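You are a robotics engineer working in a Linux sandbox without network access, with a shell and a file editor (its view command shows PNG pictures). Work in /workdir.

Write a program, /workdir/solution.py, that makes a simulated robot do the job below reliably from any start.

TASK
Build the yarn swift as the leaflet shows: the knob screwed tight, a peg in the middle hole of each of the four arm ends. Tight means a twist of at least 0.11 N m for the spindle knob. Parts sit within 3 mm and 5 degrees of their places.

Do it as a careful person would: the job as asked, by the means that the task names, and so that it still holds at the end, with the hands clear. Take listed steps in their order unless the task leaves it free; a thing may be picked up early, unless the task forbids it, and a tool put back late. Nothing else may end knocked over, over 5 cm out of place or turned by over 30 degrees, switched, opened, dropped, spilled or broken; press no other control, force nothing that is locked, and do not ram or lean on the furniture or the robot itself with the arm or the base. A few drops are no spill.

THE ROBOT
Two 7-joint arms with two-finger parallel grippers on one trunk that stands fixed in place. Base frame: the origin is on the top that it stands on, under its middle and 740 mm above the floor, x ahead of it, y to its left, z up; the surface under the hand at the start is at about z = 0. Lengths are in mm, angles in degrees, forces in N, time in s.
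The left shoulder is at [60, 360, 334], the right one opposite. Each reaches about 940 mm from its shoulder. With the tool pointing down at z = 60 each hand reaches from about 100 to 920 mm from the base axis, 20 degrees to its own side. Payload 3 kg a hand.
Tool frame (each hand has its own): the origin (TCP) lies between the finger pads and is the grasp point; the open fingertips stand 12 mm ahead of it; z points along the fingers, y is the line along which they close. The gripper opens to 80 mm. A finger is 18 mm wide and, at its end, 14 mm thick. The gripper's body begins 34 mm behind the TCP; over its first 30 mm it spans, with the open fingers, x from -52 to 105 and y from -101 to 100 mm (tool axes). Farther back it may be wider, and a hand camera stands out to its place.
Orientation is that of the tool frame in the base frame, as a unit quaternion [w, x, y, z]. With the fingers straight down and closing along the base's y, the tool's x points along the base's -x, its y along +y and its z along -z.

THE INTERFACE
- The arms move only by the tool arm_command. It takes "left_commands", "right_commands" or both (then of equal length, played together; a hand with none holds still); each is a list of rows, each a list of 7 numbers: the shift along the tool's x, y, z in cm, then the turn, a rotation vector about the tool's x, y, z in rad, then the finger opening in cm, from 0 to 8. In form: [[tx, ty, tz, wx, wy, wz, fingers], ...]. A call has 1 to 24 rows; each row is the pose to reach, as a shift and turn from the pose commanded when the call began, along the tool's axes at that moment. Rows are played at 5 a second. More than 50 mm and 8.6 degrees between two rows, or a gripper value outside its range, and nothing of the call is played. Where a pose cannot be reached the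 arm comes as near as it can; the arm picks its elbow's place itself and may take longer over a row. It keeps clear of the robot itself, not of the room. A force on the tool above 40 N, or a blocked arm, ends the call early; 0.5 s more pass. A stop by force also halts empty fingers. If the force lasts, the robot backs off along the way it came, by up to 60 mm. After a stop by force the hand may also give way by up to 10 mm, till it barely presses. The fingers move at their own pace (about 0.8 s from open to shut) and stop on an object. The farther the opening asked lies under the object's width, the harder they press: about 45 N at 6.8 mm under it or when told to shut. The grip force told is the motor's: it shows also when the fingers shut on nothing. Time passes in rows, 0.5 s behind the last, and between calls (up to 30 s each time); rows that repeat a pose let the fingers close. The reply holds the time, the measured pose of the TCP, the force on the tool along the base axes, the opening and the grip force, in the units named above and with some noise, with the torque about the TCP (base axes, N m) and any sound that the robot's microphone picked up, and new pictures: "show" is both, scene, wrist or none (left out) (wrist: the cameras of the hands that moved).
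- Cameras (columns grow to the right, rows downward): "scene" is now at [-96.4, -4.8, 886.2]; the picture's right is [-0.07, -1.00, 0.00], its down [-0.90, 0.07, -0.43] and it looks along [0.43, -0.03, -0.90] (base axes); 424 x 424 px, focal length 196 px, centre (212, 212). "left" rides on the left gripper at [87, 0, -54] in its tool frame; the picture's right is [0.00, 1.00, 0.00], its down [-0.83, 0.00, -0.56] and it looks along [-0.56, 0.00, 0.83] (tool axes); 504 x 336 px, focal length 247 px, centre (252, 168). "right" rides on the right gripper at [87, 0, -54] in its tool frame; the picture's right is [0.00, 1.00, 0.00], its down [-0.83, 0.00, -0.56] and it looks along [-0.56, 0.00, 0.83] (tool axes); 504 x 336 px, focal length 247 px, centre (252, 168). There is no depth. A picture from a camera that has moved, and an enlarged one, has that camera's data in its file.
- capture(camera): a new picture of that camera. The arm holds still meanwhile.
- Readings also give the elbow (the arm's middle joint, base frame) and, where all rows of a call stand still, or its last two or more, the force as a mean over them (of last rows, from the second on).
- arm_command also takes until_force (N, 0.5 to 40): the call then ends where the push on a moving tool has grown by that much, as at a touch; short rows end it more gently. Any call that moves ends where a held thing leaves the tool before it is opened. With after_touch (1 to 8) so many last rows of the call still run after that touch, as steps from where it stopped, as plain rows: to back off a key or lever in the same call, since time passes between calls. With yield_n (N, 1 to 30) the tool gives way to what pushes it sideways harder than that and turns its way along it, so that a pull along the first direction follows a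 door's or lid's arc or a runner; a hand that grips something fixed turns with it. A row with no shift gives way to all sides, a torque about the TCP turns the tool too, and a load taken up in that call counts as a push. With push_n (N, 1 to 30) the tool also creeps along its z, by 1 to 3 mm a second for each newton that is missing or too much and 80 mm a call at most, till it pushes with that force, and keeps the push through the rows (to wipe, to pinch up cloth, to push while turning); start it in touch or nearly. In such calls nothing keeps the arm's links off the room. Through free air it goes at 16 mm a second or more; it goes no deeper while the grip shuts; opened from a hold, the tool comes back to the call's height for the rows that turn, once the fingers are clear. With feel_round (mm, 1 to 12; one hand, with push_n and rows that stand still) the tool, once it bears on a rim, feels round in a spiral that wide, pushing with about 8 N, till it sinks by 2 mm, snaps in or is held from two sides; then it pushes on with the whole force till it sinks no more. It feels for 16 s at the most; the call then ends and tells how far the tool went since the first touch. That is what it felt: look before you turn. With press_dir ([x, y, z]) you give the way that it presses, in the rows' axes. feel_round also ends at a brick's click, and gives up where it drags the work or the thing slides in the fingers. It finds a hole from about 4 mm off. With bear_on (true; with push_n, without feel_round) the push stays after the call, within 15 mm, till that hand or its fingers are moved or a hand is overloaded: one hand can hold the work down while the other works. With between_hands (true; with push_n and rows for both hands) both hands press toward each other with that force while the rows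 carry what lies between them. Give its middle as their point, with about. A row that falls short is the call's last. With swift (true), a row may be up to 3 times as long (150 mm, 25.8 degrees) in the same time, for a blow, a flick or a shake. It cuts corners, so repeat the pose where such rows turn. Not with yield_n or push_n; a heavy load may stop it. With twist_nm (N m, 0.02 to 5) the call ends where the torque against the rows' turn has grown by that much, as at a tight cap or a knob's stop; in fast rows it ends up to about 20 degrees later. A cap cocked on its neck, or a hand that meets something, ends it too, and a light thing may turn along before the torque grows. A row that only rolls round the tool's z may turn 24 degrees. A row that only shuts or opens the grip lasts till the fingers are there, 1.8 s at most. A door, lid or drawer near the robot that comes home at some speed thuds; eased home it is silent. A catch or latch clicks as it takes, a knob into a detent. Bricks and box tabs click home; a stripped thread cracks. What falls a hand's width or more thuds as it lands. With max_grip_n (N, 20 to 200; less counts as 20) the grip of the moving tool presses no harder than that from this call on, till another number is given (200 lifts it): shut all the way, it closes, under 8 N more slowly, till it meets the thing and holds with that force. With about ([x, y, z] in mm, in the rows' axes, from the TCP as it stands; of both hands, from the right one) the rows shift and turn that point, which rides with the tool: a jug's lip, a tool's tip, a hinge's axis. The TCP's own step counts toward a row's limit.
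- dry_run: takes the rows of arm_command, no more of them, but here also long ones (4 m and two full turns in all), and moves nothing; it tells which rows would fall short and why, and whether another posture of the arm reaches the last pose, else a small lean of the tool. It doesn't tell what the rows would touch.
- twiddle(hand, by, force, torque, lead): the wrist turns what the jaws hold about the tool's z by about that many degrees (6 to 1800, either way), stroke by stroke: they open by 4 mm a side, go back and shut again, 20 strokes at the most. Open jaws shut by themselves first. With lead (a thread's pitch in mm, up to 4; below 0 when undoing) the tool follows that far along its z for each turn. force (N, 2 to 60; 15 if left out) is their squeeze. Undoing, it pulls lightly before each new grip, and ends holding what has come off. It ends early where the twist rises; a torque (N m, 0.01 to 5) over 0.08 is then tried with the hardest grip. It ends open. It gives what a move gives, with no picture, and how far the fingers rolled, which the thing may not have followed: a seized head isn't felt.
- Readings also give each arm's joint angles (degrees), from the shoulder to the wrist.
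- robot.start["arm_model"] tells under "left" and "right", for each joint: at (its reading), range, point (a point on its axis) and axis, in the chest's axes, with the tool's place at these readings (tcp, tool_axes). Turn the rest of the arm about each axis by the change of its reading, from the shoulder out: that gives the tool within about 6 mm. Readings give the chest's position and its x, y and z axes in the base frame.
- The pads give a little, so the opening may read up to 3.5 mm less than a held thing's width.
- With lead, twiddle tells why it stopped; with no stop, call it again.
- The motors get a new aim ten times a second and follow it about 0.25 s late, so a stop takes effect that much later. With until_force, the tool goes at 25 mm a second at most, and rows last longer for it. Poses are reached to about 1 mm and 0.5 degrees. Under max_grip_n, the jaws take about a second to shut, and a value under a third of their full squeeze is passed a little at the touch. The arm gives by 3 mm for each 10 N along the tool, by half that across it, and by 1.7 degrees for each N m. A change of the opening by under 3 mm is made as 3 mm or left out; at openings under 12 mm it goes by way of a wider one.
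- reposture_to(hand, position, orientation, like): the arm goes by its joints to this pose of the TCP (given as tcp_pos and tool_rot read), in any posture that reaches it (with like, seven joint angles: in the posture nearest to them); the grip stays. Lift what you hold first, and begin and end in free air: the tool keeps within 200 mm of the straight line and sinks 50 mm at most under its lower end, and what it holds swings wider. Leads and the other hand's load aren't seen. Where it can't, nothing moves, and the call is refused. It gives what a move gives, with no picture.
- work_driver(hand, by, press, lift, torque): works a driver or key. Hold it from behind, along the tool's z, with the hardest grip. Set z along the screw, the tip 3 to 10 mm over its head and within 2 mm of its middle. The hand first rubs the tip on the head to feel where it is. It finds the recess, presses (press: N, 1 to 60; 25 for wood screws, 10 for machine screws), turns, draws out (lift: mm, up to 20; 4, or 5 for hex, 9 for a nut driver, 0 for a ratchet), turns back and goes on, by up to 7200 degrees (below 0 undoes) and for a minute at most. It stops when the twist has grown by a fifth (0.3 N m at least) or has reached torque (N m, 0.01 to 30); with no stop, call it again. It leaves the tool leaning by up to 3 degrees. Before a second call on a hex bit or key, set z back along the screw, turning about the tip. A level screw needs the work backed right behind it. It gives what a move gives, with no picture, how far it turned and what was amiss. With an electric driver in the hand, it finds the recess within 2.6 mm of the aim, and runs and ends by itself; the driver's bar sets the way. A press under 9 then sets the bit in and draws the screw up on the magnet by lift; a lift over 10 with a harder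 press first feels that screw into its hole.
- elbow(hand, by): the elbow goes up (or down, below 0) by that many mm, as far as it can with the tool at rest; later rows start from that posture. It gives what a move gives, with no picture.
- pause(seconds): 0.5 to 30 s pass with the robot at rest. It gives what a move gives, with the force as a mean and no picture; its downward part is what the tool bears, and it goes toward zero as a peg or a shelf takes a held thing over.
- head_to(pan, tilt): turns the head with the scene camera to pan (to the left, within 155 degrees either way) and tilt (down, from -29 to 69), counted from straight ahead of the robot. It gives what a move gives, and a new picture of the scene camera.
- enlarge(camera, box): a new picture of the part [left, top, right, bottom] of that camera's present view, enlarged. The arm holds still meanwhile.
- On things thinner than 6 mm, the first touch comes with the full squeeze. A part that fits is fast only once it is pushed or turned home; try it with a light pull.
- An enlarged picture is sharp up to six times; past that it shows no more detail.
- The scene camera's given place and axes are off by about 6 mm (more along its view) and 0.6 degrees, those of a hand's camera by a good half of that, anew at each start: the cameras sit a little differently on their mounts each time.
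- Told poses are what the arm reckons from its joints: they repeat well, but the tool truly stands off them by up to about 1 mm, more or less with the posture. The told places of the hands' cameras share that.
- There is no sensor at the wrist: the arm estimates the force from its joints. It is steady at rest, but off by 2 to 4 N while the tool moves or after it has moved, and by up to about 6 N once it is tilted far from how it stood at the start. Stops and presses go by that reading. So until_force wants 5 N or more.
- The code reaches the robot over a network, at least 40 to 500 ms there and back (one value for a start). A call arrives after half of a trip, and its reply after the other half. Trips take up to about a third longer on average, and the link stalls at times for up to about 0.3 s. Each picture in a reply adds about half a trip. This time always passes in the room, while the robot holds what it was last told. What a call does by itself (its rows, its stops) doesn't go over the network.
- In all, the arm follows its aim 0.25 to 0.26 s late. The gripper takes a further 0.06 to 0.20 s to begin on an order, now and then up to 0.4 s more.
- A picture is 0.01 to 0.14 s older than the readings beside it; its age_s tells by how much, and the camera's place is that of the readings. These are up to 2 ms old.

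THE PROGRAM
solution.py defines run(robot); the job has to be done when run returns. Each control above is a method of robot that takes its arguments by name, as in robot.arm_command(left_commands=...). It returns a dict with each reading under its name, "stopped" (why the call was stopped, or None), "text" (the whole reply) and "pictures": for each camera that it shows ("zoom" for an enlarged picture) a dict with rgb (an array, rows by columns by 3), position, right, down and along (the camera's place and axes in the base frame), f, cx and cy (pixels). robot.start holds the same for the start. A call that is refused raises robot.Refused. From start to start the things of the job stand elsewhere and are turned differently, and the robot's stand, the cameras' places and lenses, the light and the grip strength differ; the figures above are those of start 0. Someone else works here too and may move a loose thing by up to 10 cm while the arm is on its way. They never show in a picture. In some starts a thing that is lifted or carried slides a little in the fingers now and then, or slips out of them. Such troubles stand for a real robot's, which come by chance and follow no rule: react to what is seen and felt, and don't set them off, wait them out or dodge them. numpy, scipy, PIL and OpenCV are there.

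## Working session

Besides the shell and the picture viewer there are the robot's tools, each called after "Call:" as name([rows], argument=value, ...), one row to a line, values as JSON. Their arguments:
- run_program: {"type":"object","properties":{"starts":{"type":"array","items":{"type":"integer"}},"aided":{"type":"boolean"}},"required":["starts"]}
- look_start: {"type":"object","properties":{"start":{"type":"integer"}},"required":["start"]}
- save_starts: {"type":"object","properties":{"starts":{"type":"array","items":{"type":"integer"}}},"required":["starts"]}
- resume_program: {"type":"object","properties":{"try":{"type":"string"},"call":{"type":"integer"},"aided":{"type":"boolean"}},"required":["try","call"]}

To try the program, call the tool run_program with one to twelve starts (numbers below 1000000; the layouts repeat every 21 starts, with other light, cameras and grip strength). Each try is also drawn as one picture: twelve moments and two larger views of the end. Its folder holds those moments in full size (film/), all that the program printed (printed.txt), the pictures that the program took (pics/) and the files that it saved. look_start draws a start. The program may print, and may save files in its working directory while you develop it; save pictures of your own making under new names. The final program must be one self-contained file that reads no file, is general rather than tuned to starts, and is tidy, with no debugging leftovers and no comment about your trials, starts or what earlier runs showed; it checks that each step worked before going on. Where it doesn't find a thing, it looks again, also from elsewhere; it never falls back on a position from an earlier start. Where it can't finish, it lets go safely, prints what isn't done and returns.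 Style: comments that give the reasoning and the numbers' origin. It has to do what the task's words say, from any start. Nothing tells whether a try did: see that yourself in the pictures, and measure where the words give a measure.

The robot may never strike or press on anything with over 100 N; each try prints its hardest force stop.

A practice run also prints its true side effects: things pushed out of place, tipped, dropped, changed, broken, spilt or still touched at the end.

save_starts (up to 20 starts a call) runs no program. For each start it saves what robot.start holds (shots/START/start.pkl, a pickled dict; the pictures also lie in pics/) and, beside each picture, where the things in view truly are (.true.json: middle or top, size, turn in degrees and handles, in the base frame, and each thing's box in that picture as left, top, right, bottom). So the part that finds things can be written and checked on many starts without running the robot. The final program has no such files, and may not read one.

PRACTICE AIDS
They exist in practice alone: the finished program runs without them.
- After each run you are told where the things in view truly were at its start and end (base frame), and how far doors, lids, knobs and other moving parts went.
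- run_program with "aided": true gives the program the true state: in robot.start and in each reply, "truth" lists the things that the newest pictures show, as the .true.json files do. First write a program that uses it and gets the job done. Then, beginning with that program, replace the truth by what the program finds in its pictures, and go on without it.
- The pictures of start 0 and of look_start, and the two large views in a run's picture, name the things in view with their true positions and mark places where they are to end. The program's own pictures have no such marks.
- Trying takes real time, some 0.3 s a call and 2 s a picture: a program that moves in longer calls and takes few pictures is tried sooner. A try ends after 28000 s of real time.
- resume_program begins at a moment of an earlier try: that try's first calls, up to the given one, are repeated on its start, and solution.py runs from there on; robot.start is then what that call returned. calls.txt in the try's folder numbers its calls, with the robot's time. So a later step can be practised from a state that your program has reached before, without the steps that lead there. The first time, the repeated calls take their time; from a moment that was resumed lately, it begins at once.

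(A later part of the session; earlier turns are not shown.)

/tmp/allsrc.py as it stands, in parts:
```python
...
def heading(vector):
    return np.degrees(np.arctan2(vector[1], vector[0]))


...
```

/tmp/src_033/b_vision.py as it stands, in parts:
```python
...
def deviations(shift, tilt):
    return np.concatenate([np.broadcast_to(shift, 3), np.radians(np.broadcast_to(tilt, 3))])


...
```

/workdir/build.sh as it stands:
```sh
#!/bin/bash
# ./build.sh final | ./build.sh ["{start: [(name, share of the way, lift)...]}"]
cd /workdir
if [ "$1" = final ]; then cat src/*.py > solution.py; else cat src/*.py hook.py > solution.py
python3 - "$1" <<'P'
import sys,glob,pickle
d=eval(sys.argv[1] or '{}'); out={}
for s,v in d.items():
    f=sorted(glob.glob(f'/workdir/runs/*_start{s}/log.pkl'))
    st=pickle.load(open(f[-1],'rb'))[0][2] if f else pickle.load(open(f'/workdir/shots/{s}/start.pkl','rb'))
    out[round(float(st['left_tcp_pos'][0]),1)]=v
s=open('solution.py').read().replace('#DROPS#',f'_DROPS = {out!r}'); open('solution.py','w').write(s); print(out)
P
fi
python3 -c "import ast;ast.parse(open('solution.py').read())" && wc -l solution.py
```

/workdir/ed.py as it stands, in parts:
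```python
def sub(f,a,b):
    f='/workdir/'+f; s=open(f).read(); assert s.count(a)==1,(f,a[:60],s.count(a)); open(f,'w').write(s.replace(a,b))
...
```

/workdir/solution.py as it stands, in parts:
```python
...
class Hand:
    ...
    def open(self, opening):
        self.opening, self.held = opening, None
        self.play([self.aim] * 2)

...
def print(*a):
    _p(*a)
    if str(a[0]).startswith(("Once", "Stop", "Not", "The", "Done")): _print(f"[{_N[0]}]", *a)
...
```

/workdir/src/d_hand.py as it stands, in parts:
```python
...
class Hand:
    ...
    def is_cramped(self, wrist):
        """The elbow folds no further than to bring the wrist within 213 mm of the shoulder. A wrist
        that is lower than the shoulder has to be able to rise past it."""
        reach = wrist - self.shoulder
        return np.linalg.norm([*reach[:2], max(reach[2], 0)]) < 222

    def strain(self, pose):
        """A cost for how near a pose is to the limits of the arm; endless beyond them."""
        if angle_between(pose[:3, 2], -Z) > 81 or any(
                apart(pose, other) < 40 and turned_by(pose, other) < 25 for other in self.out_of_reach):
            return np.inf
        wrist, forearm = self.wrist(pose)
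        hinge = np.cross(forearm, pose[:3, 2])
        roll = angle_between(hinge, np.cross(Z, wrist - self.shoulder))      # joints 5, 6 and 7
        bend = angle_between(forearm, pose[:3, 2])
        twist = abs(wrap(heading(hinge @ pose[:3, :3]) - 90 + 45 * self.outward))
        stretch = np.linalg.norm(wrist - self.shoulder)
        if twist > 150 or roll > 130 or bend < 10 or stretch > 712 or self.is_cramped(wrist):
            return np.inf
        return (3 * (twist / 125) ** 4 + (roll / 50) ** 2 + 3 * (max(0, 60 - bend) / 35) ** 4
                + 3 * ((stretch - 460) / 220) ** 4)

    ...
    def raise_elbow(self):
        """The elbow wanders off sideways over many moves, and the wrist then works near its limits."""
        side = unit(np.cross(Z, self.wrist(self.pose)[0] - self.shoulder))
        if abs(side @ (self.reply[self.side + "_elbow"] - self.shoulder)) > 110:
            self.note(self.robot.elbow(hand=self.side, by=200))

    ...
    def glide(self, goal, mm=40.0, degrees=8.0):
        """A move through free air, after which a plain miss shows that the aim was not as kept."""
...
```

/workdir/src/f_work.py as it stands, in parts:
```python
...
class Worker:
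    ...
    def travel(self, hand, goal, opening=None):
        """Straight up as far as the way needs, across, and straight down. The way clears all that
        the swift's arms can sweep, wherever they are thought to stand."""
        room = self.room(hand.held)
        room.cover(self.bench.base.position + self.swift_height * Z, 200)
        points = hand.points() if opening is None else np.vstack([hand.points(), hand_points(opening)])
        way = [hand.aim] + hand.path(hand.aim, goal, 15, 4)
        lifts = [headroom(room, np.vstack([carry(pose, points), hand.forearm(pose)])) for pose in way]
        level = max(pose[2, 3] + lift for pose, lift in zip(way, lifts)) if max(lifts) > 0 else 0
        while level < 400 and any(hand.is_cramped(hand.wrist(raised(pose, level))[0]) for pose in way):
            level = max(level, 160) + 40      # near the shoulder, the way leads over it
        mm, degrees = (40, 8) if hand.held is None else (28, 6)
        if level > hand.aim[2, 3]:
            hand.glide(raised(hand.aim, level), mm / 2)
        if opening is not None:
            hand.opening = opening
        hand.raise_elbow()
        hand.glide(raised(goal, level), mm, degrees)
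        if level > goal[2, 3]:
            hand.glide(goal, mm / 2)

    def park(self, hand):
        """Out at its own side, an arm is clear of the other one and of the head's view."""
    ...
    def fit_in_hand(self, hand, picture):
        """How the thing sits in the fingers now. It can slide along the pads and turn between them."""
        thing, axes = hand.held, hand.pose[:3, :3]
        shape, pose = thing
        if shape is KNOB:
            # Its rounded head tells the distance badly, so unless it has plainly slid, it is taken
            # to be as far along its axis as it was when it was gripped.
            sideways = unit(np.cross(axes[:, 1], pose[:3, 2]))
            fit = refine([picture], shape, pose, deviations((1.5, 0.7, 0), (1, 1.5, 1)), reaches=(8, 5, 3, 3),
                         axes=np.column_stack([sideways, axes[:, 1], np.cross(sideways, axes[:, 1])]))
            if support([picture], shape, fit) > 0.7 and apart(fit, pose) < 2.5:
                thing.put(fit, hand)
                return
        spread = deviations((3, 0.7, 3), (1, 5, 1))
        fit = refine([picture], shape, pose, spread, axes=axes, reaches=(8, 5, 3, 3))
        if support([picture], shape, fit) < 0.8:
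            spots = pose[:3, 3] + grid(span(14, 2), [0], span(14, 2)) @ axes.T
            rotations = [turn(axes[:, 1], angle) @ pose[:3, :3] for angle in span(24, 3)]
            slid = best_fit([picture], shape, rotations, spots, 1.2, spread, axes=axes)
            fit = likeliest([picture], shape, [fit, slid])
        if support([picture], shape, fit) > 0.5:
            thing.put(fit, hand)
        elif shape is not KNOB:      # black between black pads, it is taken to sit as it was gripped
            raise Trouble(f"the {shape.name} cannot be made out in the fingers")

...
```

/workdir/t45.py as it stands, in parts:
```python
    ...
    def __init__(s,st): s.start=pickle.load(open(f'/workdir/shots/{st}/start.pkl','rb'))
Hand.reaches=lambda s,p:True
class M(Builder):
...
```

```bash
cd /workdir && python3 - <<'P'
from ed import *
sub('src/f_work.py','deviations((1.5, 0.7, 0), (1, 1.5, 1))','deviations((1.5, 0.7, 0), (1, 1.5, 8))')
sub('src/f_work.py','''        if level > goal[2, 3]:
            hand.glide(goal, mm / 2)
''','''        if level > goal[2, 3]:
            hand.raise_elbow()
            hand.glide(goal, mm / 2)
''')
sub('src/d_hand.py','''        if twist > 150 or roll > 130 or bend < 10 or stretch > 712 or self.is_cramped(wrist):
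''','''        inward = -self.outward * heading(wrist - self.shoulder)      # far across, the elbow nears the mast
        if twist > 150 or roll > 130 or bend < 10 or stretch > 712 or inward > 65 or self.is_cramped(wrist):
''')
P
cat src/b_vision.py
```

```text
# ---------------------------------------------------------------------------------------------
# Pictures
# ---------------------------------------------------------------------------------------------

GAMMA = 2.2      # a pixel's value to this power is the light that it got


def ramp(values, low, high):
    return np.clip((values - low) / (high - low), 0, 1)


class Edges:
    """The edges in an image."""

    def __init__(self, rgb):
        self.smooth = cv2.GaussianBlur(rgb, (0, 0), 0.8)
        self.light = cv2.GaussianBlur(rgb ** GAMMA, (0, 0), 0.8)
        # Most pixels lie on plain faces, so the median slope is the grain's.
        self.grain = float(np.median(np.linalg.norm(np.diff(self.smooth, axis=1), axis=2))) + 0.3
        self.maps = {}

    def offsets(self, pixels, normals, reach):
        """How far along each normal (pixels) the picture has its edge, and how clear that is."""
        offsets = span(reach + 2.5, 0.5)
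        line = pixels[:, None] + offsets[:, None] * normals[:, None]
        along = (normals[:, ::-1] * [1, -1])[:, None]
        light = sum(cv2.remap(self.light, np.float32(line + side * along), None, cv2.INTER_CUBIC,
                              borderMode=cv2.BORDER_REPLICATE) for side in (-1.5, 0.0, 1.5)) / 3
        tone = np.maximum(light, 0) ** (1 / GAMMA)
        tone, light = (np.linalg.norm(v[:, 2:] - v[:, :-2], axis=2) for v in (tone, light))
        offsets, inner = offsets[1:-1], tone[:, 3:-3]
        peaks = np.where((inner > tone[:, 2:-4]) & (inner >= tone[:, 4:-2]), inner, 0)
        clear = peaks ** 4 / (peaks ** 4 + (2.3 * self.grain) ** 4)
        rows = np.arange(len(pixels))
        chosen = np.argmax(clear * peaks ** 0.3 * np.exp(-(offsets[3:-3] / reach) ** 2), axis=1)
        # The lens blurs light, not tone values: the true edge is where the light changes fastest.
        best = chosen + 1 + light[rows[:, None], chosen[:, None] + np.arange(1, 6)].argmax(axis=1)
        left, middle, right = (light[rows, best + side] for side in (-1, 0, 1))
        bend = np.minimum(left - 2 * middle + right, -1e-6)
        return offsets[best] + 0.25 * np.clip((left - right) / bend, -1, 1), clear[rows, chosen]

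    def directions(self):
        """Edge direction as a doubled angle; its length is 1 at any clear edge, dim or bright."""
        gx, gy = (cv2.Sobel(self.smooth, cv2.CV_32F, *d, scale=0.125) for d in ((1, 0), (0, 1)))
        xx, xy, yy = (cv2.GaussianBlur(v.sum(axis=2), (0, 0), 0.8) for v in (gx * gx, gx * gy, gy * gy))
        floor = (2 * self.grain) ** 2 + (0.04 * self.smooth.mean(axis=2)) ** 2
        return np.dstack([xx - yy, 2 * xy]) / (xx + yy + floor)[..., None]

    def blurred(self, blur):
        if blur not in self.maps:
            # An edge is about four pixels wide; blurring thins it out by this gain.
            gain = max(1.0, np.hypot(blur, 1.6) / 1.8)
            wide = gain * cv2.GaussianBlur(self.directions, (0, 0), blur)
            self.maps[blur] = wide / np.maximum(1, np.linalg.norm(wide, axis=2))[..., None]
        return self.maps[blur]


class Picture:
    """A picture with its camera, and the maps that the search for parts works on."""

    def __init__(self, shot, correction=np.eye(4), tool=None, opening=0.0):
        self.rgb = np.asarray(shot["rgb"], np.float32)
        self.f, self.centre = shot["f"], np.array([shot["cx"], shot["cy"]]) - 0.5
        axes = np.column_stack([shot["right"], shot["down"], shot["along"]])
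        self.told = pose_of(shot["position"], Rotation.from_matrix(axes).as_matrix())
        self.camera = self.told @ correction
        self.maps = {}
        # Pixels that tell nothing about the bench: the frame's border and the hand's own fingers.
        self.frame = np.pad(np.ones(np.subtract(self.rgb.shape[:2], 6), np.uint8), 3)
        self.open = self.frame.copy()
        self.fingers = [(Shape("finger").add_box(np.subtract(low, 2), np.add(high, 2), 50), tool)
                        for low, high in finger_boxes(opening) if tool is not None]
        for finger, _ in self.fingers:
            pixels = np.rint(self.project(carry(tool, finger.skin[:, :3]))[0]).astype(np.int32)
            cv2.fillConvexPoly(self.open, cv2.convexHull(pixels), 0)

    @property
    def eye(self):
        return self.camera[:3, 3]

    def project(self, points):
        """Pixels and depths of points."""
        local = (points - self.eye) @ self.camera[:3, :3]
        depth = np.maximum(local[..., 2], 1.0)
        return self.centre + self.f * local[..., :2] / depth[..., None], depth

    def back_project(self, pixels, height):
        rays = np.column_stack([(pixels - self.centre) / self.f, np.ones(len(pixels))])
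        rays = rays @ self.camera[:3, :3].T
        return self.eye + rays * ((height - self.eye[2]) / np.minimum(rays[:, 2], -1e-3))[:, None]

    def box_around(self, points):
        """Left, top, right and bottom of the part of the frame that shows some points."""
        pixels = np.clip(self.project(points)[0], 0, self.open.shape[::-1])
        return [float(value) for value in (*pixels.min(axis=0), *pixels.max(axis=0))]

    def cells(self, pixels):
        """Row and column of pixels; those outside the frame land on its border."""
        rows, columns = self.open.shape
        return (np.clip(pixels[..., 1] + 0.5, 0, rows - 1).astype(int),
                np.clip(pixels[..., 0] + 0.5, 0, columns - 1).astype(int))

    def shows(self, points):
        """Which points are within the frame and not behind the fingers."""
        cells = self.cells(self.project(points)[0])
        shown = self.frame[cells] > 0
        doubtful = shown & (self.open[cells] == 0)
        shown[doubtful] = self.unhidden(points[doubtful], self.fingers)
        return shown

    def unhidden(self, points, others):
        """Which points lie behind none of the other things."""
        free = np.ones(len(points), bool)
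        for shape, pose in others:
            back = inverse(pose)
            free[free] = ~shape.hides(carry(back, points[free]), carry(back, self.eye), 0.6)
        return free

    def outline(self, shape, pose, others=()):
        """The edge samples of a thing that face the camera: their points, their outward normals
        in the picture, whether they border on the background, and how far to trust them."""
        eye = carry(inverse(pose), self.eye)
        rays = eye - shape.edges[:, :3]
        near = np.einsum("ij,ij->i", rays, shape.edges[:, 6:9]) > 0
        far = np.einsum("ij,ij->i", rays, shape.edges[:, 9:12]) > 0
        seen = (near != far) | (near & (shape.edges[:, 12] > 0))
        seen[seen] = ~shape.hides(shape.edges[seen, :3], eye, -0.35)
        seen[seen] = self.unhidden(carry(pose, shape.edges[seen, :3]), others)
        edges, border = shape.edges[seen], (near != far)[seen]
        points = carry(pose, edges[:, :3])
        pixels, depth = self.project(points)
        along = self.project(points + 0.1 * edges[:, 3:6] @ pose[:3, :3].T)[0] - pixels
        normals = unit(along[:, ::-1] * [1, -1])
        outward = (edges[:, 6:9] + edges[:, 9:12]) @ pose[:3, :3].T
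        flip = np.einsum("ij,ij->i", self.project(points + 0.1 * outward)[0] - pixels, normals) < 0
        normals[flip] *= -1
        extent = np.linalg.norm(along, axis=1) * depth / (0.1 * self.f)
        return points, normals, border, edges[:, 13] * extent, edges[:, 14] * extent

    def share(self, shape, pose, others=()):
        """How much of a thing's outline is in sight."""
        points, _, _, _, weight = self.outline(shape, pose, others)
        return weight @ self.shows(points) / max(self.outline(shape, pose)[4].sum(), 1e-9)

    def faces(self, shape, pose, others=(), count=60):
        """Some points on the faces that a thing turns to the camera."""
        eye = carry(inverse(pose), self.eye)
        facing = np.einsum("ij,ij->i", unit(eye - shape.skin[:, :3]), shape.skin[:, 3:]) > 0.45
        skin = shape.skin[facing]
        skin = skin[np.linspace(0, len(skin) - 1, min(count, len(skin))).astype(int)]
        points = carry(pose, 0.97 * skin[:, :3] - 1.0 * skin[:, 3:])
        return points[self.unhidden(carry(pose, skin[:, :3] + skin[:, 3:]), others)]

    def edges(self, shape, rotation):
        """The edges to fit a thing to. The shading on a fallen peg and its shadow are stronger
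        than its outline, so for it the picture's brightness is evened out."""
        even = shape is PEG and abs(rotation[2, 2]) < 0.9
        if ("edges", even) not in self.maps:
            hues = 128 * (self.rgb + 10) / (self.rgb.mean(axis=2, keepdims=True) + 10)
            self.maps["edges", even] = Edges(hues if even else self.rgb)
        return self.maps["edges", even]

    def likeness(self, colour, blur=0.0):
        """How much each pixel looks like a colour of the kit, from 0 to 1."""
        if "colours" not in self.maps:
            self.maps["colours"] = self.colours()
        if (colour, blur) not in self.maps:
            plain = self.maps["colours"][colour].astype(np.float32)
            self.maps[colour, blur] = cv2.GaussianBlur(plain, (0, 0), blur) if blur else plain
        return self.maps[colour, blur]

    def colours(self):
        """Ratios of the channels hardly change in shadow. Against the grey board, log(R/G) and
        log(G/B) are about 0.35 and 0.2 on the brown wood, 0.24 and 0.37 on the light wood (arms,
        rack and table), -0.6 and 0.1 on the pegs and near zero on the washers and the knob."""
        red, green, blue = np.moveaxis(np.log(cv2.GaussianBlur(self.rgb, (0, 0), 1.0) + 6), 2, 0)
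        redness, yellowness = red - green, green - blue
        greyish = (np.hypot(redness, yellowness) < 0.16) & (self.open > 0)
        if greyish.mean() > 0.1:       # take the camera's cast off
            redness = redness - np.median(redness[greyish])
            yellowness = yellowness - np.median(yellowness[greyish])
        plain = ramp(np.hypot(redness - 0.03, yellowness - 0.04), 0.21, 0.13)
        vivid = ramp(redness + yellowness, 0.85, 1.0)
        wood = ramp(yellowness, 0.12, 0.2) * ramp(yellowness - redness, -0.05, 0.0) * (1 - vivid)
        brown = ramp(redness, 0.08, 0.2) * ramp(redness - yellowness, 0.0, 0.05) * (1 - vivid)
        # Light and dark count against the surroundings, with the table put level with the board.
        level = np.clip((green - 0.38 * wood + 0.4 * brown) * 40, 0, 255).astype(np.uint8)
        small = cv2.resize(level, None, fx=50 / self.f, fy=50 / self.f, interpolation=cv2.INTER_AREA)
        light = green - cv2.resize(cv2.medianBlur(small, 15), level.shape[::-1]) / 40
        return {"wood": wood, "brown": brown, "teal": ramp(-redness, 0.15, 0.35),
                "white": plain * ramp(light, 0.15, 0.35), "black": plain * ramp(-light, 0.05, 0.3),
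                "plain": plain, "vivid": vivid}


def stitched(tiles):
    """One shot out of several enlargements of the same view."""
    f = min(tile["f"] for tile in tiles)
    corners = np.array([(np.array(corner) - (tile["cx"], tile["cy"])) * f / tile["f"]
                        for tile in tiles for corner in ((0, 0), tile["rgb"].shape[1::-1])])
    centre = -corners.min(axis=0)
    columns, rows = (corners.max(axis=0) + centre).astype(int)
    rgb = np.zeros((rows, columns, 3), np.uint8)
    for tile in tiles:
        scale = f / tile["f"]
        offset = centre - scale * np.array([tile["cx"], tile["cy"]]) + (scale - 1) / 2
        cv2.warpAffine(np.asarray(tile["rgb"], np.uint8), np.column_stack([scale * np.eye(2), offset]),
                       (int(columns), int(rows)), rgb, cv2.INTER_LINEAR, cv2.BORDER_TRANSPARENT)
    return dict(tiles[0], rgb=rgb, f=f, cx=centre[0], cy=centre[1])


# ---------------------------------------------------------------------------------------------
# Fitting a model to pictures
# ---------------------------------------------------------------------------------------------

def edge_equations(picture, shape, pose, others, reach):
    """Per edge sample: its point, how its pixel moves along the normal per mm of the point, how
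    far the picture's edge is off, and a weight."""
    points, normals, _, trust, _ = picture.outline(shape, pose, others)
    shown = picture.shows(points)
    points, normals, trust = points[shown], normals[shown], trust[shown]
    if not len(points):
        return points, points, np.zeros(0), np.zeros(0)
    pixels, depth = picture.project(points)
    offsets, clear = picture.edges(shape, pose).offsets(pixels, normals, reach)
    lean = np.einsum("ij,ij->i", normals, pixels - picture.centre)
    rates = np.column_stack([picture.f * normals, -lean]) / depth[:, None] @ picture.camera[:3, :3].T
    return points, rates, offsets, clear * trust


def solve(jacobian, offsets, clear, reach, spread, drift):
    """One robust least-squares step. spread is each unknown's prior deviation and drift how far it
    has already left its prior. Errors along an edge go together, so all samples count as about
    40 separate ones of half a pixel."""
    prior = 1 / np.maximum(spread, 1e-5) ** 2
    step = np.zeros(len(spread))
    for scale in (0.6, 0.4, 0.3, 0.3):
        misfit = (offsets - jacobian @ step) / (scale * reach)
        weights = clear / (1 + misfit ** 2) ** 2 * min(1, 40 / max(clear.sum(), 1)) / 0.25
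        weighted = jacobian.T * weights
        step = np.linalg.solve(weighted @ jacobian + np.diag(prior), weighted @ offsets - prior * drift)
    return step


def nudged(pose, step, axes=np.eye(3)):
    return pose_of(pose[:3, 3] + axes @ step[:3], cv2.Rodrigues(axes @ step[3:6])[0] @ pose[:3, :3])


def deviations(shift, tilt):
    return np.concatenate([np.broadcast_to(shift, 3), np.radians(np.broadcast_to(tilt, 3))])


SLIDING = deviations((3, 3, 0), (0, 0, 3))      # how far a thing may be off if its height is known
FOUND = 0.6                                     # the least quality that counts as a sighting


def refine(pictures, shape, pose, spread, others=(), axes=np.eye(3), reaches=(5, 3, 2, 2)):
    """Pull a nearly right pose onto the pictures' edges. spread is along and about the axes."""
    drift = np.zeros(6)
    for reach in reaches:
        parts = [edge_equations(picture, shape, pose, others, reach) for picture in pictures]
        points, rates, offsets, clear = (np.concatenate(column) for column in zip(*parts))
        jacobian = np.hstack([rates @ axes, np.cross(points - pose[:3, 3], rates) @ axes])
        step = solve(jacobian, offsets, clear, reach, spread, drift)
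        pose, drift = nudged(pose, step, axes), drift + step
    return pose


def calibrate(pictures, shape, poses):
    """How a hand camera truly sits on its mount, from views of one thing at rest; poses are that
    thing's poses as each view has it. Returns the correction and the thing's pose."""
    # The data sheet gives 3 to 4 mm and 0.35 degrees for the mount; these priors are twice that.
    spread = np.concatenate([deviations((30, 30, 2), (0.3, 0.3, 5)), deviations(7, 0.7)])
    pose, correction, drift = poses[0], np.eye(4), np.zeros(12)
    for round_, reach in enumerate((20, 6, 3, 2, 2, 2)):
        columns = []
        for picture, own in zip(pictures, poses):
            if round_:
                points, rates, offsets, clear = edge_equations(picture, shape, pose, (), reach)
            else:
                # The first step goes by the separate fits, since the views are still far apart.
                seen, rates, offsets, clear = edge_equations(picture, shape, own, (), 2)
                points = carry(pose @ inverse(own), seen)
                offsets = offsets + np.einsum("ij,ij->i", rates, seen - points)
            axes = picture.camera[:3, :3]
            jacobian = np.hstack([rates, np.cross(points - pose[:3, 3], rates), -rates @ axes,
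                                  -np.cross(points - picture.eye, rates) @ axes])
            columns.append((jacobian, offsets, clear))
        jacobian, offsets, clear = (np.concatenate(column) for column in zip(*columns))
        step = solve(jacobian, offsets, clear, reach, spread * np.sqrt(len(pictures)), drift)
        pose, drift = nudged(pose, step[:6]), drift + step
        correction = correction @ nudged(np.eye(4), step[6:])
        for picture in pictures:
            picture.camera = picture.told @ correction
    return correction, pose


def match(picture, shape, rotation, spots, slack, others=(), count=110, by_colour=True):
    """How well the thing would fit the picture at each of the spots, from 0 to 1, if it may be
    off by about slack mm. The spots must be close enough together to share one outline."""
    middle = spots.mean(axis=0)
    pose = pose_of(middle, rotation)
    points, normals, border, _, _ = picture.outline(shape, pose, others)
    if len(points) < 8:
        return np.zeros(len(spots))
    some = np.linspace(0, len(points) - 1, min(count, len(points))).astype(int)
    points, normals, border = points[some], normals[some], border[some]
    scale = picture.f / picture.project(middle)[1]
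    blur = round(2 ** (np.rint(2 * np.log2(np.clip(slack * scale, 0.5, 16))) / 2), 2)
    moves = (spots - middle)[:, None]

    def mean_of(values, cells):
        # At least a third of the thing has to be in sight for a full score.
        shown = picture.open[cells]
        total = np.sum(values * shown, axis=1)
        return total / np.maximum(shown.sum(axis=1), 0.35 * max(shown.shape[1], 1))

    pixels = picture.project(points + moves)[0]
    cells = picture.cells(pixels)
    doubled = np.column_stack([normals[:, 0] ** 2 - normals[:, 1] ** 2, 2 * normals.prod(axis=1)])
    edges = mean_of(np.einsum("nij,ij->ni", picture.edges(shape, pose).blurred(blur)[cells], doubled), cells)
    if not by_colour:
        return edges
    likeness = picture.likeness(shape.colour, blur / 2)
    cells = picture.cells(picture.project(picture.faces(shape, pose, others) + moves)[0])
    inside = mean_of(likeness[cells], cells)
    cells = picture.cells(pixels[:, border] + normals[border] * (3 * scale + blur + 1))
    outside = mean_of(likeness[cells], cells)
    return np.minimum(1, 1.4 * inside) * (0.7 * edges + 0.3 * np.maximum(inside - outside, 0))


def hits(picture, shape, pose, others=()):
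    """For each visible edge sample, whether it lies on a clear edge (0 to 1), and its weight."""
    points, normals, _, _, weight = picture.outline(shape, pose, others)
    shown = picture.shows(points)
    if shown.sum() < 12:
        return np.zeros(0), np.zeros(0)
    pixels, depth = picture.project(points[shown])
    offsets, clear = picture.edges(shape, pose).offsets(pixels, normals[shown], 3)
    return clear * np.exp(-(offsets / (1.2 + 0.25 * picture.f / depth)) ** 4), weight[shown]


def support(pictures, shape, pose, others=()):
    """The share of a thing's visible outline that lies on clear edges. The worst picture counts,
    so that a thing which moved between the pictures has little."""
    tallies = [hits(picture, shape, pose, others) for picture in pictures]
    return min((np.average(hit, weights=weight) for hit, weight in tallies if len(hit)), default=0.0)


def evidence(pictures, shape, pose, others=()):
    """The length of a thing's edges that are found, less that of those that are missing."""
    tallies = [hits(picture, shape, pose, others) for picture in pictures]
    return sum((2 * hit - 1) @ weight for hit, weight in tallies)


def likeliest(pictures, shape, poses, others=()):
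    return max(poses, key=lambda pose: evidence(pictures, shape, pose, others))


def colour_share(pictures, shape, pose, others=()):
    """How much of a thing's visible faces has its colour."""
    values = []
    for picture in pictures:
        cells = picture.cells(picture.project(picture.faces(shape, pose, others))[0])
        values.extend(picture.likeness(shape.colour)[cells][picture.open[cells] > 0])
    return np.mean(values) if values else 0.0


def quality(pictures, shape, pose, others=()):
    """From 0 to 1: a thing that truly is there gets 0.7 or more, a wrong guess under 0.5."""
    colour = min(1.0, (3.0 if shape is KNOB else 1.6) * colour_share(pictures, shape, pose, others))
    return support(pictures, shape, pose, others) * colour


def grid(*axes):
    return np.stack(np.meshgrid(*axes, indexing="ij"), -1).reshape(-1, len(axes))


def span(half, spacing):
    count = int(round(half / spacing))
    return spacing * np.arange(-count, count + 1)


def yaw_step(shape, rotation, slack):
    """The turn about the vertical that moves a thing's ends by twice the slack."""
    radius = np.hypot(*(shape.skin[:, :3] @ rotation.T)[:, :2].T).max()
    return np.degrees(2 * slack / radius)


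def home_in(pictures, shape, pose, within, slack, others=(), turning=1.0, height=1.0):
    """Fit a thing that lies flat within some mm of a pose, first on a grid and then by its edges.
    turning scales the search in yaw; height is the doubt about its height."""
    spots = pose[:3, 3] + grid(span(within, 1.4 * slack), span(within, 1.4 * slack), [0])
    step = min(yaw_step(shape, pose[:3, :3], slack), 9)
    rotations = [turn(Z, yaw) @ pose[:3, :3]
                 for yaw in span(turning * min(yaw_step(shape, pose[:3, :3], within) / 2, 18), step)]
    spread = deviations((8, 8, height), (0.3 * height, 0.3 * height, 5 if turning else 0))
    return best_fit(pictures, shape, rotations, spots, slack, spread, others)


def best_fit(pictures, shape, rotations, spots, slack, spread, others=(), axes=np.eye(3)):
    """Try a thing at the spots in each rotation, pull the three best onto the edges (a shadow or
    a second edge may match nearly as well as the thing itself) and take the likeliest."""
    found = []
    for rotation in rotations:
        scores = sum(match(p, shape, rotation, spots, slack, others, by_colour=False) for p in pictures)
        found += [(scores[i], pose_of(spots[i], rotation)) for i in np.argsort(-scores)[:15]]
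    reach = np.clip(2 * slack * pictures[0].f / pictures[0].project(spots[0])[1], 4, 12)
    poses = [refine(pictures, shape, pose, spread, others, axes, (reach, 0.6 * reach, 2, 2))
             for pose in spaced_out(found, 2.5 * slack, 3)]
    return likeliest(pictures, shape, poses, others)


def follow(picture, shape, pose, others, period, within):
    """Fit a thing that may have spun, and been pushed by up to within mm; None if it isn't seen.
    After period degrees it looks the same."""
    def spun(yaw):
        return refine([picture], shape, swung(pose, pose[:3, 3], yaw), SLIDING, others, reaches=(8, 5, 3, 2))

    def score(fit):
        return quality([picture], shape, fit, others)

    def best_of(fits):
        return likeliest([picture], shape, [best] + [fit for fit in fits if score(fit) > FOUND], others)

    best = spun(0)
    if score(best) < 0.75:
        best = best_of(map(spun, steps(-period / 2, period / 2, 4)))
    for reach, slack in ((12, 2), (110, 5)):
        if score(best) < 0.75 and reach <= within:
            best = best_of([home_in([picture], shape, best, reach, slack, others, turning=2.4, height=0)])
    return best if score(best) > 0.5 else None


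def spaced_out(found, distance, count):
    """The best of some scored poses, none closer than distance to a better one."""
    kept = []
    for _, pose in sorted(found, key=first, reverse=True):
        if len(kept) < count and all(apart(pose, other) > distance for other in kept):
            kept.append(pose)
    return kept


def first(pair):
    return pair[0]


def stands_out(picture, shape, points, others):
    """Which points are in line neither with a known thing of a shape, which would only be found
    again, nor with the leaflet, whose print shows all the parts."""
    beyond = picture.back_project(picture.project(points)[0], -10)
    return picture.unhidden(beyond, [(other, pose) for other, pose in others if other in (shape, LEAFLET)])


def candidates(picture, shape, rest, places, slack, others):
    """The likeliest poses, best first, of a thing that lies in one way on one of the places
    (points on the ground, 2 * slack apart)."""
    rotation, height, period = rest
    spots = places + Z * height
    pixels, depth = picture.project(spots)
    cells = picture.cells(pixels)
    shown = picture.open[cells] > 0
    if not shown.any():
        return []
    distance = np.median(depth[shown])
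    blur = float(np.ceil(6 * picture.f / distance))
    likely = shown & (picture.likeness(shape.colour, blur)[cells] > 0.25)
    if shape.colour == "wood":      # the table has this colour too, but no edges
        busy = np.linalg.norm(picture.edges(shape, rotation).blurred(1.0), axis=2)
        likely &= cv2.GaussianBlur(busy, (0, 0), 2 * blur)[cells] > 0.12
    spots = spots[likely]
    spots = spots[stands_out(picture, shape, spots, others)]
    yaws = steps(0, period, min(yaw_step(shape, rotation, slack), 18)) if period else [0]
    patches = np.floor(spots / [0.3 * distance, 0.3 * distance, 80]) @ [1, 1e3, 1e6]
    found = []
    for patch, yaw in itertools.product(np.unique(patches), yaws):
        group, turned = spots[patches == patch], turn(Z, yaw) @ rotation
        scores = match(picture, shape, turned, group, slack, count=70)
        found += [(scores[i], pose_of(group[i], turned)) for i in np.argsort(-scores)[:12]]
    return spaced_out([pair for pair in found if pair[0] > 0.12], 4 * slack, 12)
```

```bash
cd /workdir && sed -n 139,254p src/c_bench.py; awk 'length>120{print FILENAME":"FNR": "length}' src/*.py
```

```text
    def lean(self, pictures, shape, pose, others):
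        """Fit a thing that may be propped up on the board's edge or on another thing."""
        if shape is PEG:
            tilts = [turn(axis, a) @ pose[:3, :3].T for axis in circle(18) for a in range(15, 180, 15)]
        elif shape in (FOOT, ARM):
            along = pose[:3, 0]
            tilts = [turn(unit(np.cross(along, Z)), a) for a in (-18, -11, -5, 5, 11, 18)]
            tilts += [turn(along, a) for a in (-25, 25)]
        else:
            tilts = [turn(axis, a) for axis in circle(8) for a in (18, 36)]
        fits = []
        for tilt, lift in [(tilt, 0) for tilt in tilts] + [(np.eye(3), 10), (np.eye(3), 21)]:
            guess = pose_of(pose[:3, 3], tilt @ pose[:3, :3])
            points = carry(guess, shape.skin[:, :3])
            lowest = points[points[:, 2].argmin()][None]
            guess = shifted(guess, Z * (self.ground(lowest)[0] + lift - lowest[0, 2]))
            spots = guess[:3, 3] + grid(span(12, 3), span(12, 3), (0, 21) if shape is PEG else [0])
            scores = sum(match(p, shape, guess[:3, :3], spots, 2, others) for p in pictures)
            fits.append((scores.max(), pose_of(spots[scores.argmax()], guess[:3, :3])))
        poses = [refine(pictures, shape, guess, deviations((8, 8, 4), 12), others,
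                        reaches=(8, 5, 4, 3, 2, 2))
                 for _, guess in sorted(fits, key=first, reverse=True)[:4]]
        return likeliest(pictures, shape, poses, others)

    def search(self, picture, shape, count, others, around=None, within=0.0, height=1.0):
        """Up to count poses of things of a shape in a picture, the likeliest first."""
        slack = 8.0 if shape is LEAFLET else 3.5
        places = self.places(2 * slack, around, within)
        ways = [(rest, places) for rest in RESTS[shape][:1 if shape in (FOOT, ARM) else None]]
        if shape in (SPACER, WASHER, KNOB, PEG):
            ways += [(rest, self.ledges(2 * slack)) for rest in RESTS[shape][shape is PEG:]]

        def sightings():
            found = []
            for score, pose in sorted(fits, key=lambda fit: -evidence([picture], shape, fit[1], others)):
                known = others + [(shape, other) for other in found]
                if (score > FOUND and is_plain(picture, shape, pose, known)
                        and stands_out(picture, shape, pose[None, :3, 3], known)[0]
                        and not any(kind is shape and apart(pose, other) < 8 for kind, other in self.mirages)):
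                    found.append(pose)
            return found[:count]

        def scored(pose):
            return quality([picture], shape, pose, others), pose

        fits = [scored(self.lie([picture], shape, pose, others, 2.5 * slack, height)) for way in ways
                for pose in candidates(picture, shape, *way, slack, others)[:count + 4] if is_free(shape, pose, others)]
        known = others + [(shape, pose) for pose in sightings()]
        if len(known) < len(others) + count:
            doubtful = [fit for fit in fits if 0.25 < fit[0] and is_free(shape, fit[1], known)]
            fits += [scored(self.lean([picture], shape, pose, known)) for pose in spaced_out(doubtful, 20, 3)]
        return sightings()

    def as_seen(self, picture, colour):
        """The known things, those of a colour just where a picture has them. The head's view can
        be 6 mm off the hands', and no thing must be found a second time."""
        def fitted(thing):
            others = self.besides(thing)
            if thing.shape.colour == colour and picture.share(*thing, others) > 0.35:
                pose = home_in([picture], *thing, 8, 2, others, turning=0, height=0)
                if quality([picture], thing.shape, pose, others) > FOUND:
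                    return pose
            return thing.pose

        return [(thing.shape, fitted(thing)) for thing in self.besides()]

    def take_stock(self, picture, height=1.0):
        """Search a picture for the things that are lost."""
        for shape in dict.fromkeys(thing.shape for thing in self.lost()):
            lost = [thing for thing in self.lost() if thing.shape is shape]
            pegs = [peg.position for peg in self.loose(PEG)]
            # The rack has the arms' colour and no holes to be seen: it is sought under the pegs.
            near = (np.median(pegs, axis=0), 120) if shape is RACK and pegs else (None, 0)
            for pose in self.search(picture, shape, len(lost), self.as_seen(picture, shape.colour), *near, height):
                thing = min(lost, key=lambda thing: apart(thing.pose, pose))
                thing.put(pose)
                lost.remove(thing)

    def refit(self, pictures, thing, thorough=False):
        """Bring a loose thing's pose up to date and tell whether it was seen. If it plainly is
        not there, it counts as lost."""
        shape, others = thing.shape, self.besides(thing)
        shares = [picture.share(shape, thing.pose, others) for picture in pictures]
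        pictures = [picture for picture, share in zip(pictures, shares) if share > 0.35]
        if not pictures:
            thing.lost = thorough
            return False
        pose = refine(pictures, shape, thing.pose, deviations((5, 5, 1), (0.4, 0.4, 3)), others)
        score = quality(pictures, shape, pose, others)
        if thorough or score < 0.8:
            flat = home_in(pictures, shape, thing.pose, 15, 2.5, others, not is_round(shape, pose))
            pose = likeliest(pictures, shape, [pose, flat], others)
            score = quality(pictures, shape, pose, others)
        if thorough and (score < 0.8 or shape in (WASHER, KNOB) or abs(pose[2, 2]) < 0.9):
            poses = [pose, self.lie(pictures, shape, pose, others, 4, 1.0)]
            leaning = self.lean(pictures, shape, pose, others)
            # A free fit always matches a little better; a true lean is plainly another pose.
            if angle_between(leaning[:3, 2], pose[:3, 2]) > 4 or apart(leaning, pose) > 3:
                poses.append(leaning)
            pose = likeliest(pictures, shape, poses, others)
        # In the hand's shadow colours fade, but a whole outline leaves no doubt either.
        seen = quality(pictures, shape, pose, others) > FOUND or support(pictures, shape, pose, others) > 0.8
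        if seen:
            thing.put(self.levelled(pictures, shape, pose, others))
        elif shape not in FIXTURES and (thorough or max(shares) > 0.7):
            thing.lost = True
        return seen

    def refresh(self, pictures, wanted=None):
        """Bring everything that some hand pictures show up to date, the wanted thing with care.
        Tells whether that was where it was expected."""
        self.refit_board(pictures, 1.0, 0.05)
        seen = [thing for thing in self.loose(*KIT)
                if thing is not self.base and self.refit(pictures, thing, thing is wanted)]
        self.take_stock(pictures[-1])
        return wanted in seen
```

```bash
cd /workdir && df -h /workdir | tail -1; du -sh runs runs/033_start7; ls runs | sed 's/.*_start//' | sort -nu | tr '\n' ' '; ./build.sh; python3 -c "
import importlib.util,sys
exec(open('solution.py').read()); print('imports ok')"; sed -i 's/NoWay/Trouble/; s/Hand.reaches=lambda s,p:True/Hand.reaches=lambda s,*p:True/' t45.py; timeout 500 python3 t45.py 1 2 "[0,1,2,3,4,5,6,7]"
```

```text
/dev/vda        252G  2.5G   79G   4% /
1013M	runs
0 1 2 3 4 5 6 7 8 9 23 25 26 27 28 49 {}
2353 solution.py
ok   0 5 cross foot [-83. -61.   0.] r 103 tilt 180 [] 1s 
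ok   0 7 cross foot [-110. -124.    0.] r 166 tilt 180 [] 1s 
ok   1 5 spacer [ -34. -106.    9.] r 111 tilt 0 [] 1s 
ok   1 1 spacer [ -35. -108.    9.] r 114 tilt 0 [] 1s 
ok   2 6 washer [  -1. -120.   15.] r 120 tilt 0 [] 1s 
ok   2 8 washer [  86. -115.   -8.] r 144 tilt 0 [] 1s 
ok   3 2 arm [  74. -222.   -2.] r 234 tilt 0 [] 1s 
ok   3 0 arm [ 121. -167.   -2.] r 206 tilt 0 [] 1s 
FAIL 4 0 arm [ 81. 181.   3.] r 198 tilt 90 ['swing', 'swing', 'swing', 'swing', 'swing', 'swing', 'swing'] 19s the arm is hemmed in.
FAIL 4 0 arm [ 92. 130.  -2.] r 159 tilt 0 ['swing', 'aside knob', 'aside arm', 'aside washer', 'aside spacer', 'aside cross foot', 'aside washer'] 130s the arm is hemmed in.
ok   5 1 washer [ -44. -169.   -8.] r 175 tilt 0 [] 1s 
ok   5 5 washer [   5. -223.   -8.] r 223 tilt 0 [] 1s 
FAIL 6 9 knob [-45.  39.   5.] r 59 tilt 90 ['swing', 'swing', 'swing', 'swing', 'swing', 'swing', 'swing'] 33s the knob is hemmed in.
FAIL 6 4 knob [-65. 113.  -0.] r 130 tilt 180 ['swing', 'aside washer', 'aside arm', 'swing', 'aside arm', 'aside washer', 'aside spacer'] 262s the knob is hemmed in.
ok   7 9 peg [110. -60.  -2.] r 125 tilt 90 [] 0s 
ok   7 6 peg [ 97. 216.  -2.] r 237 tilt 90 ['swing', 'carry 260', 'aside peg'] 4s 
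```

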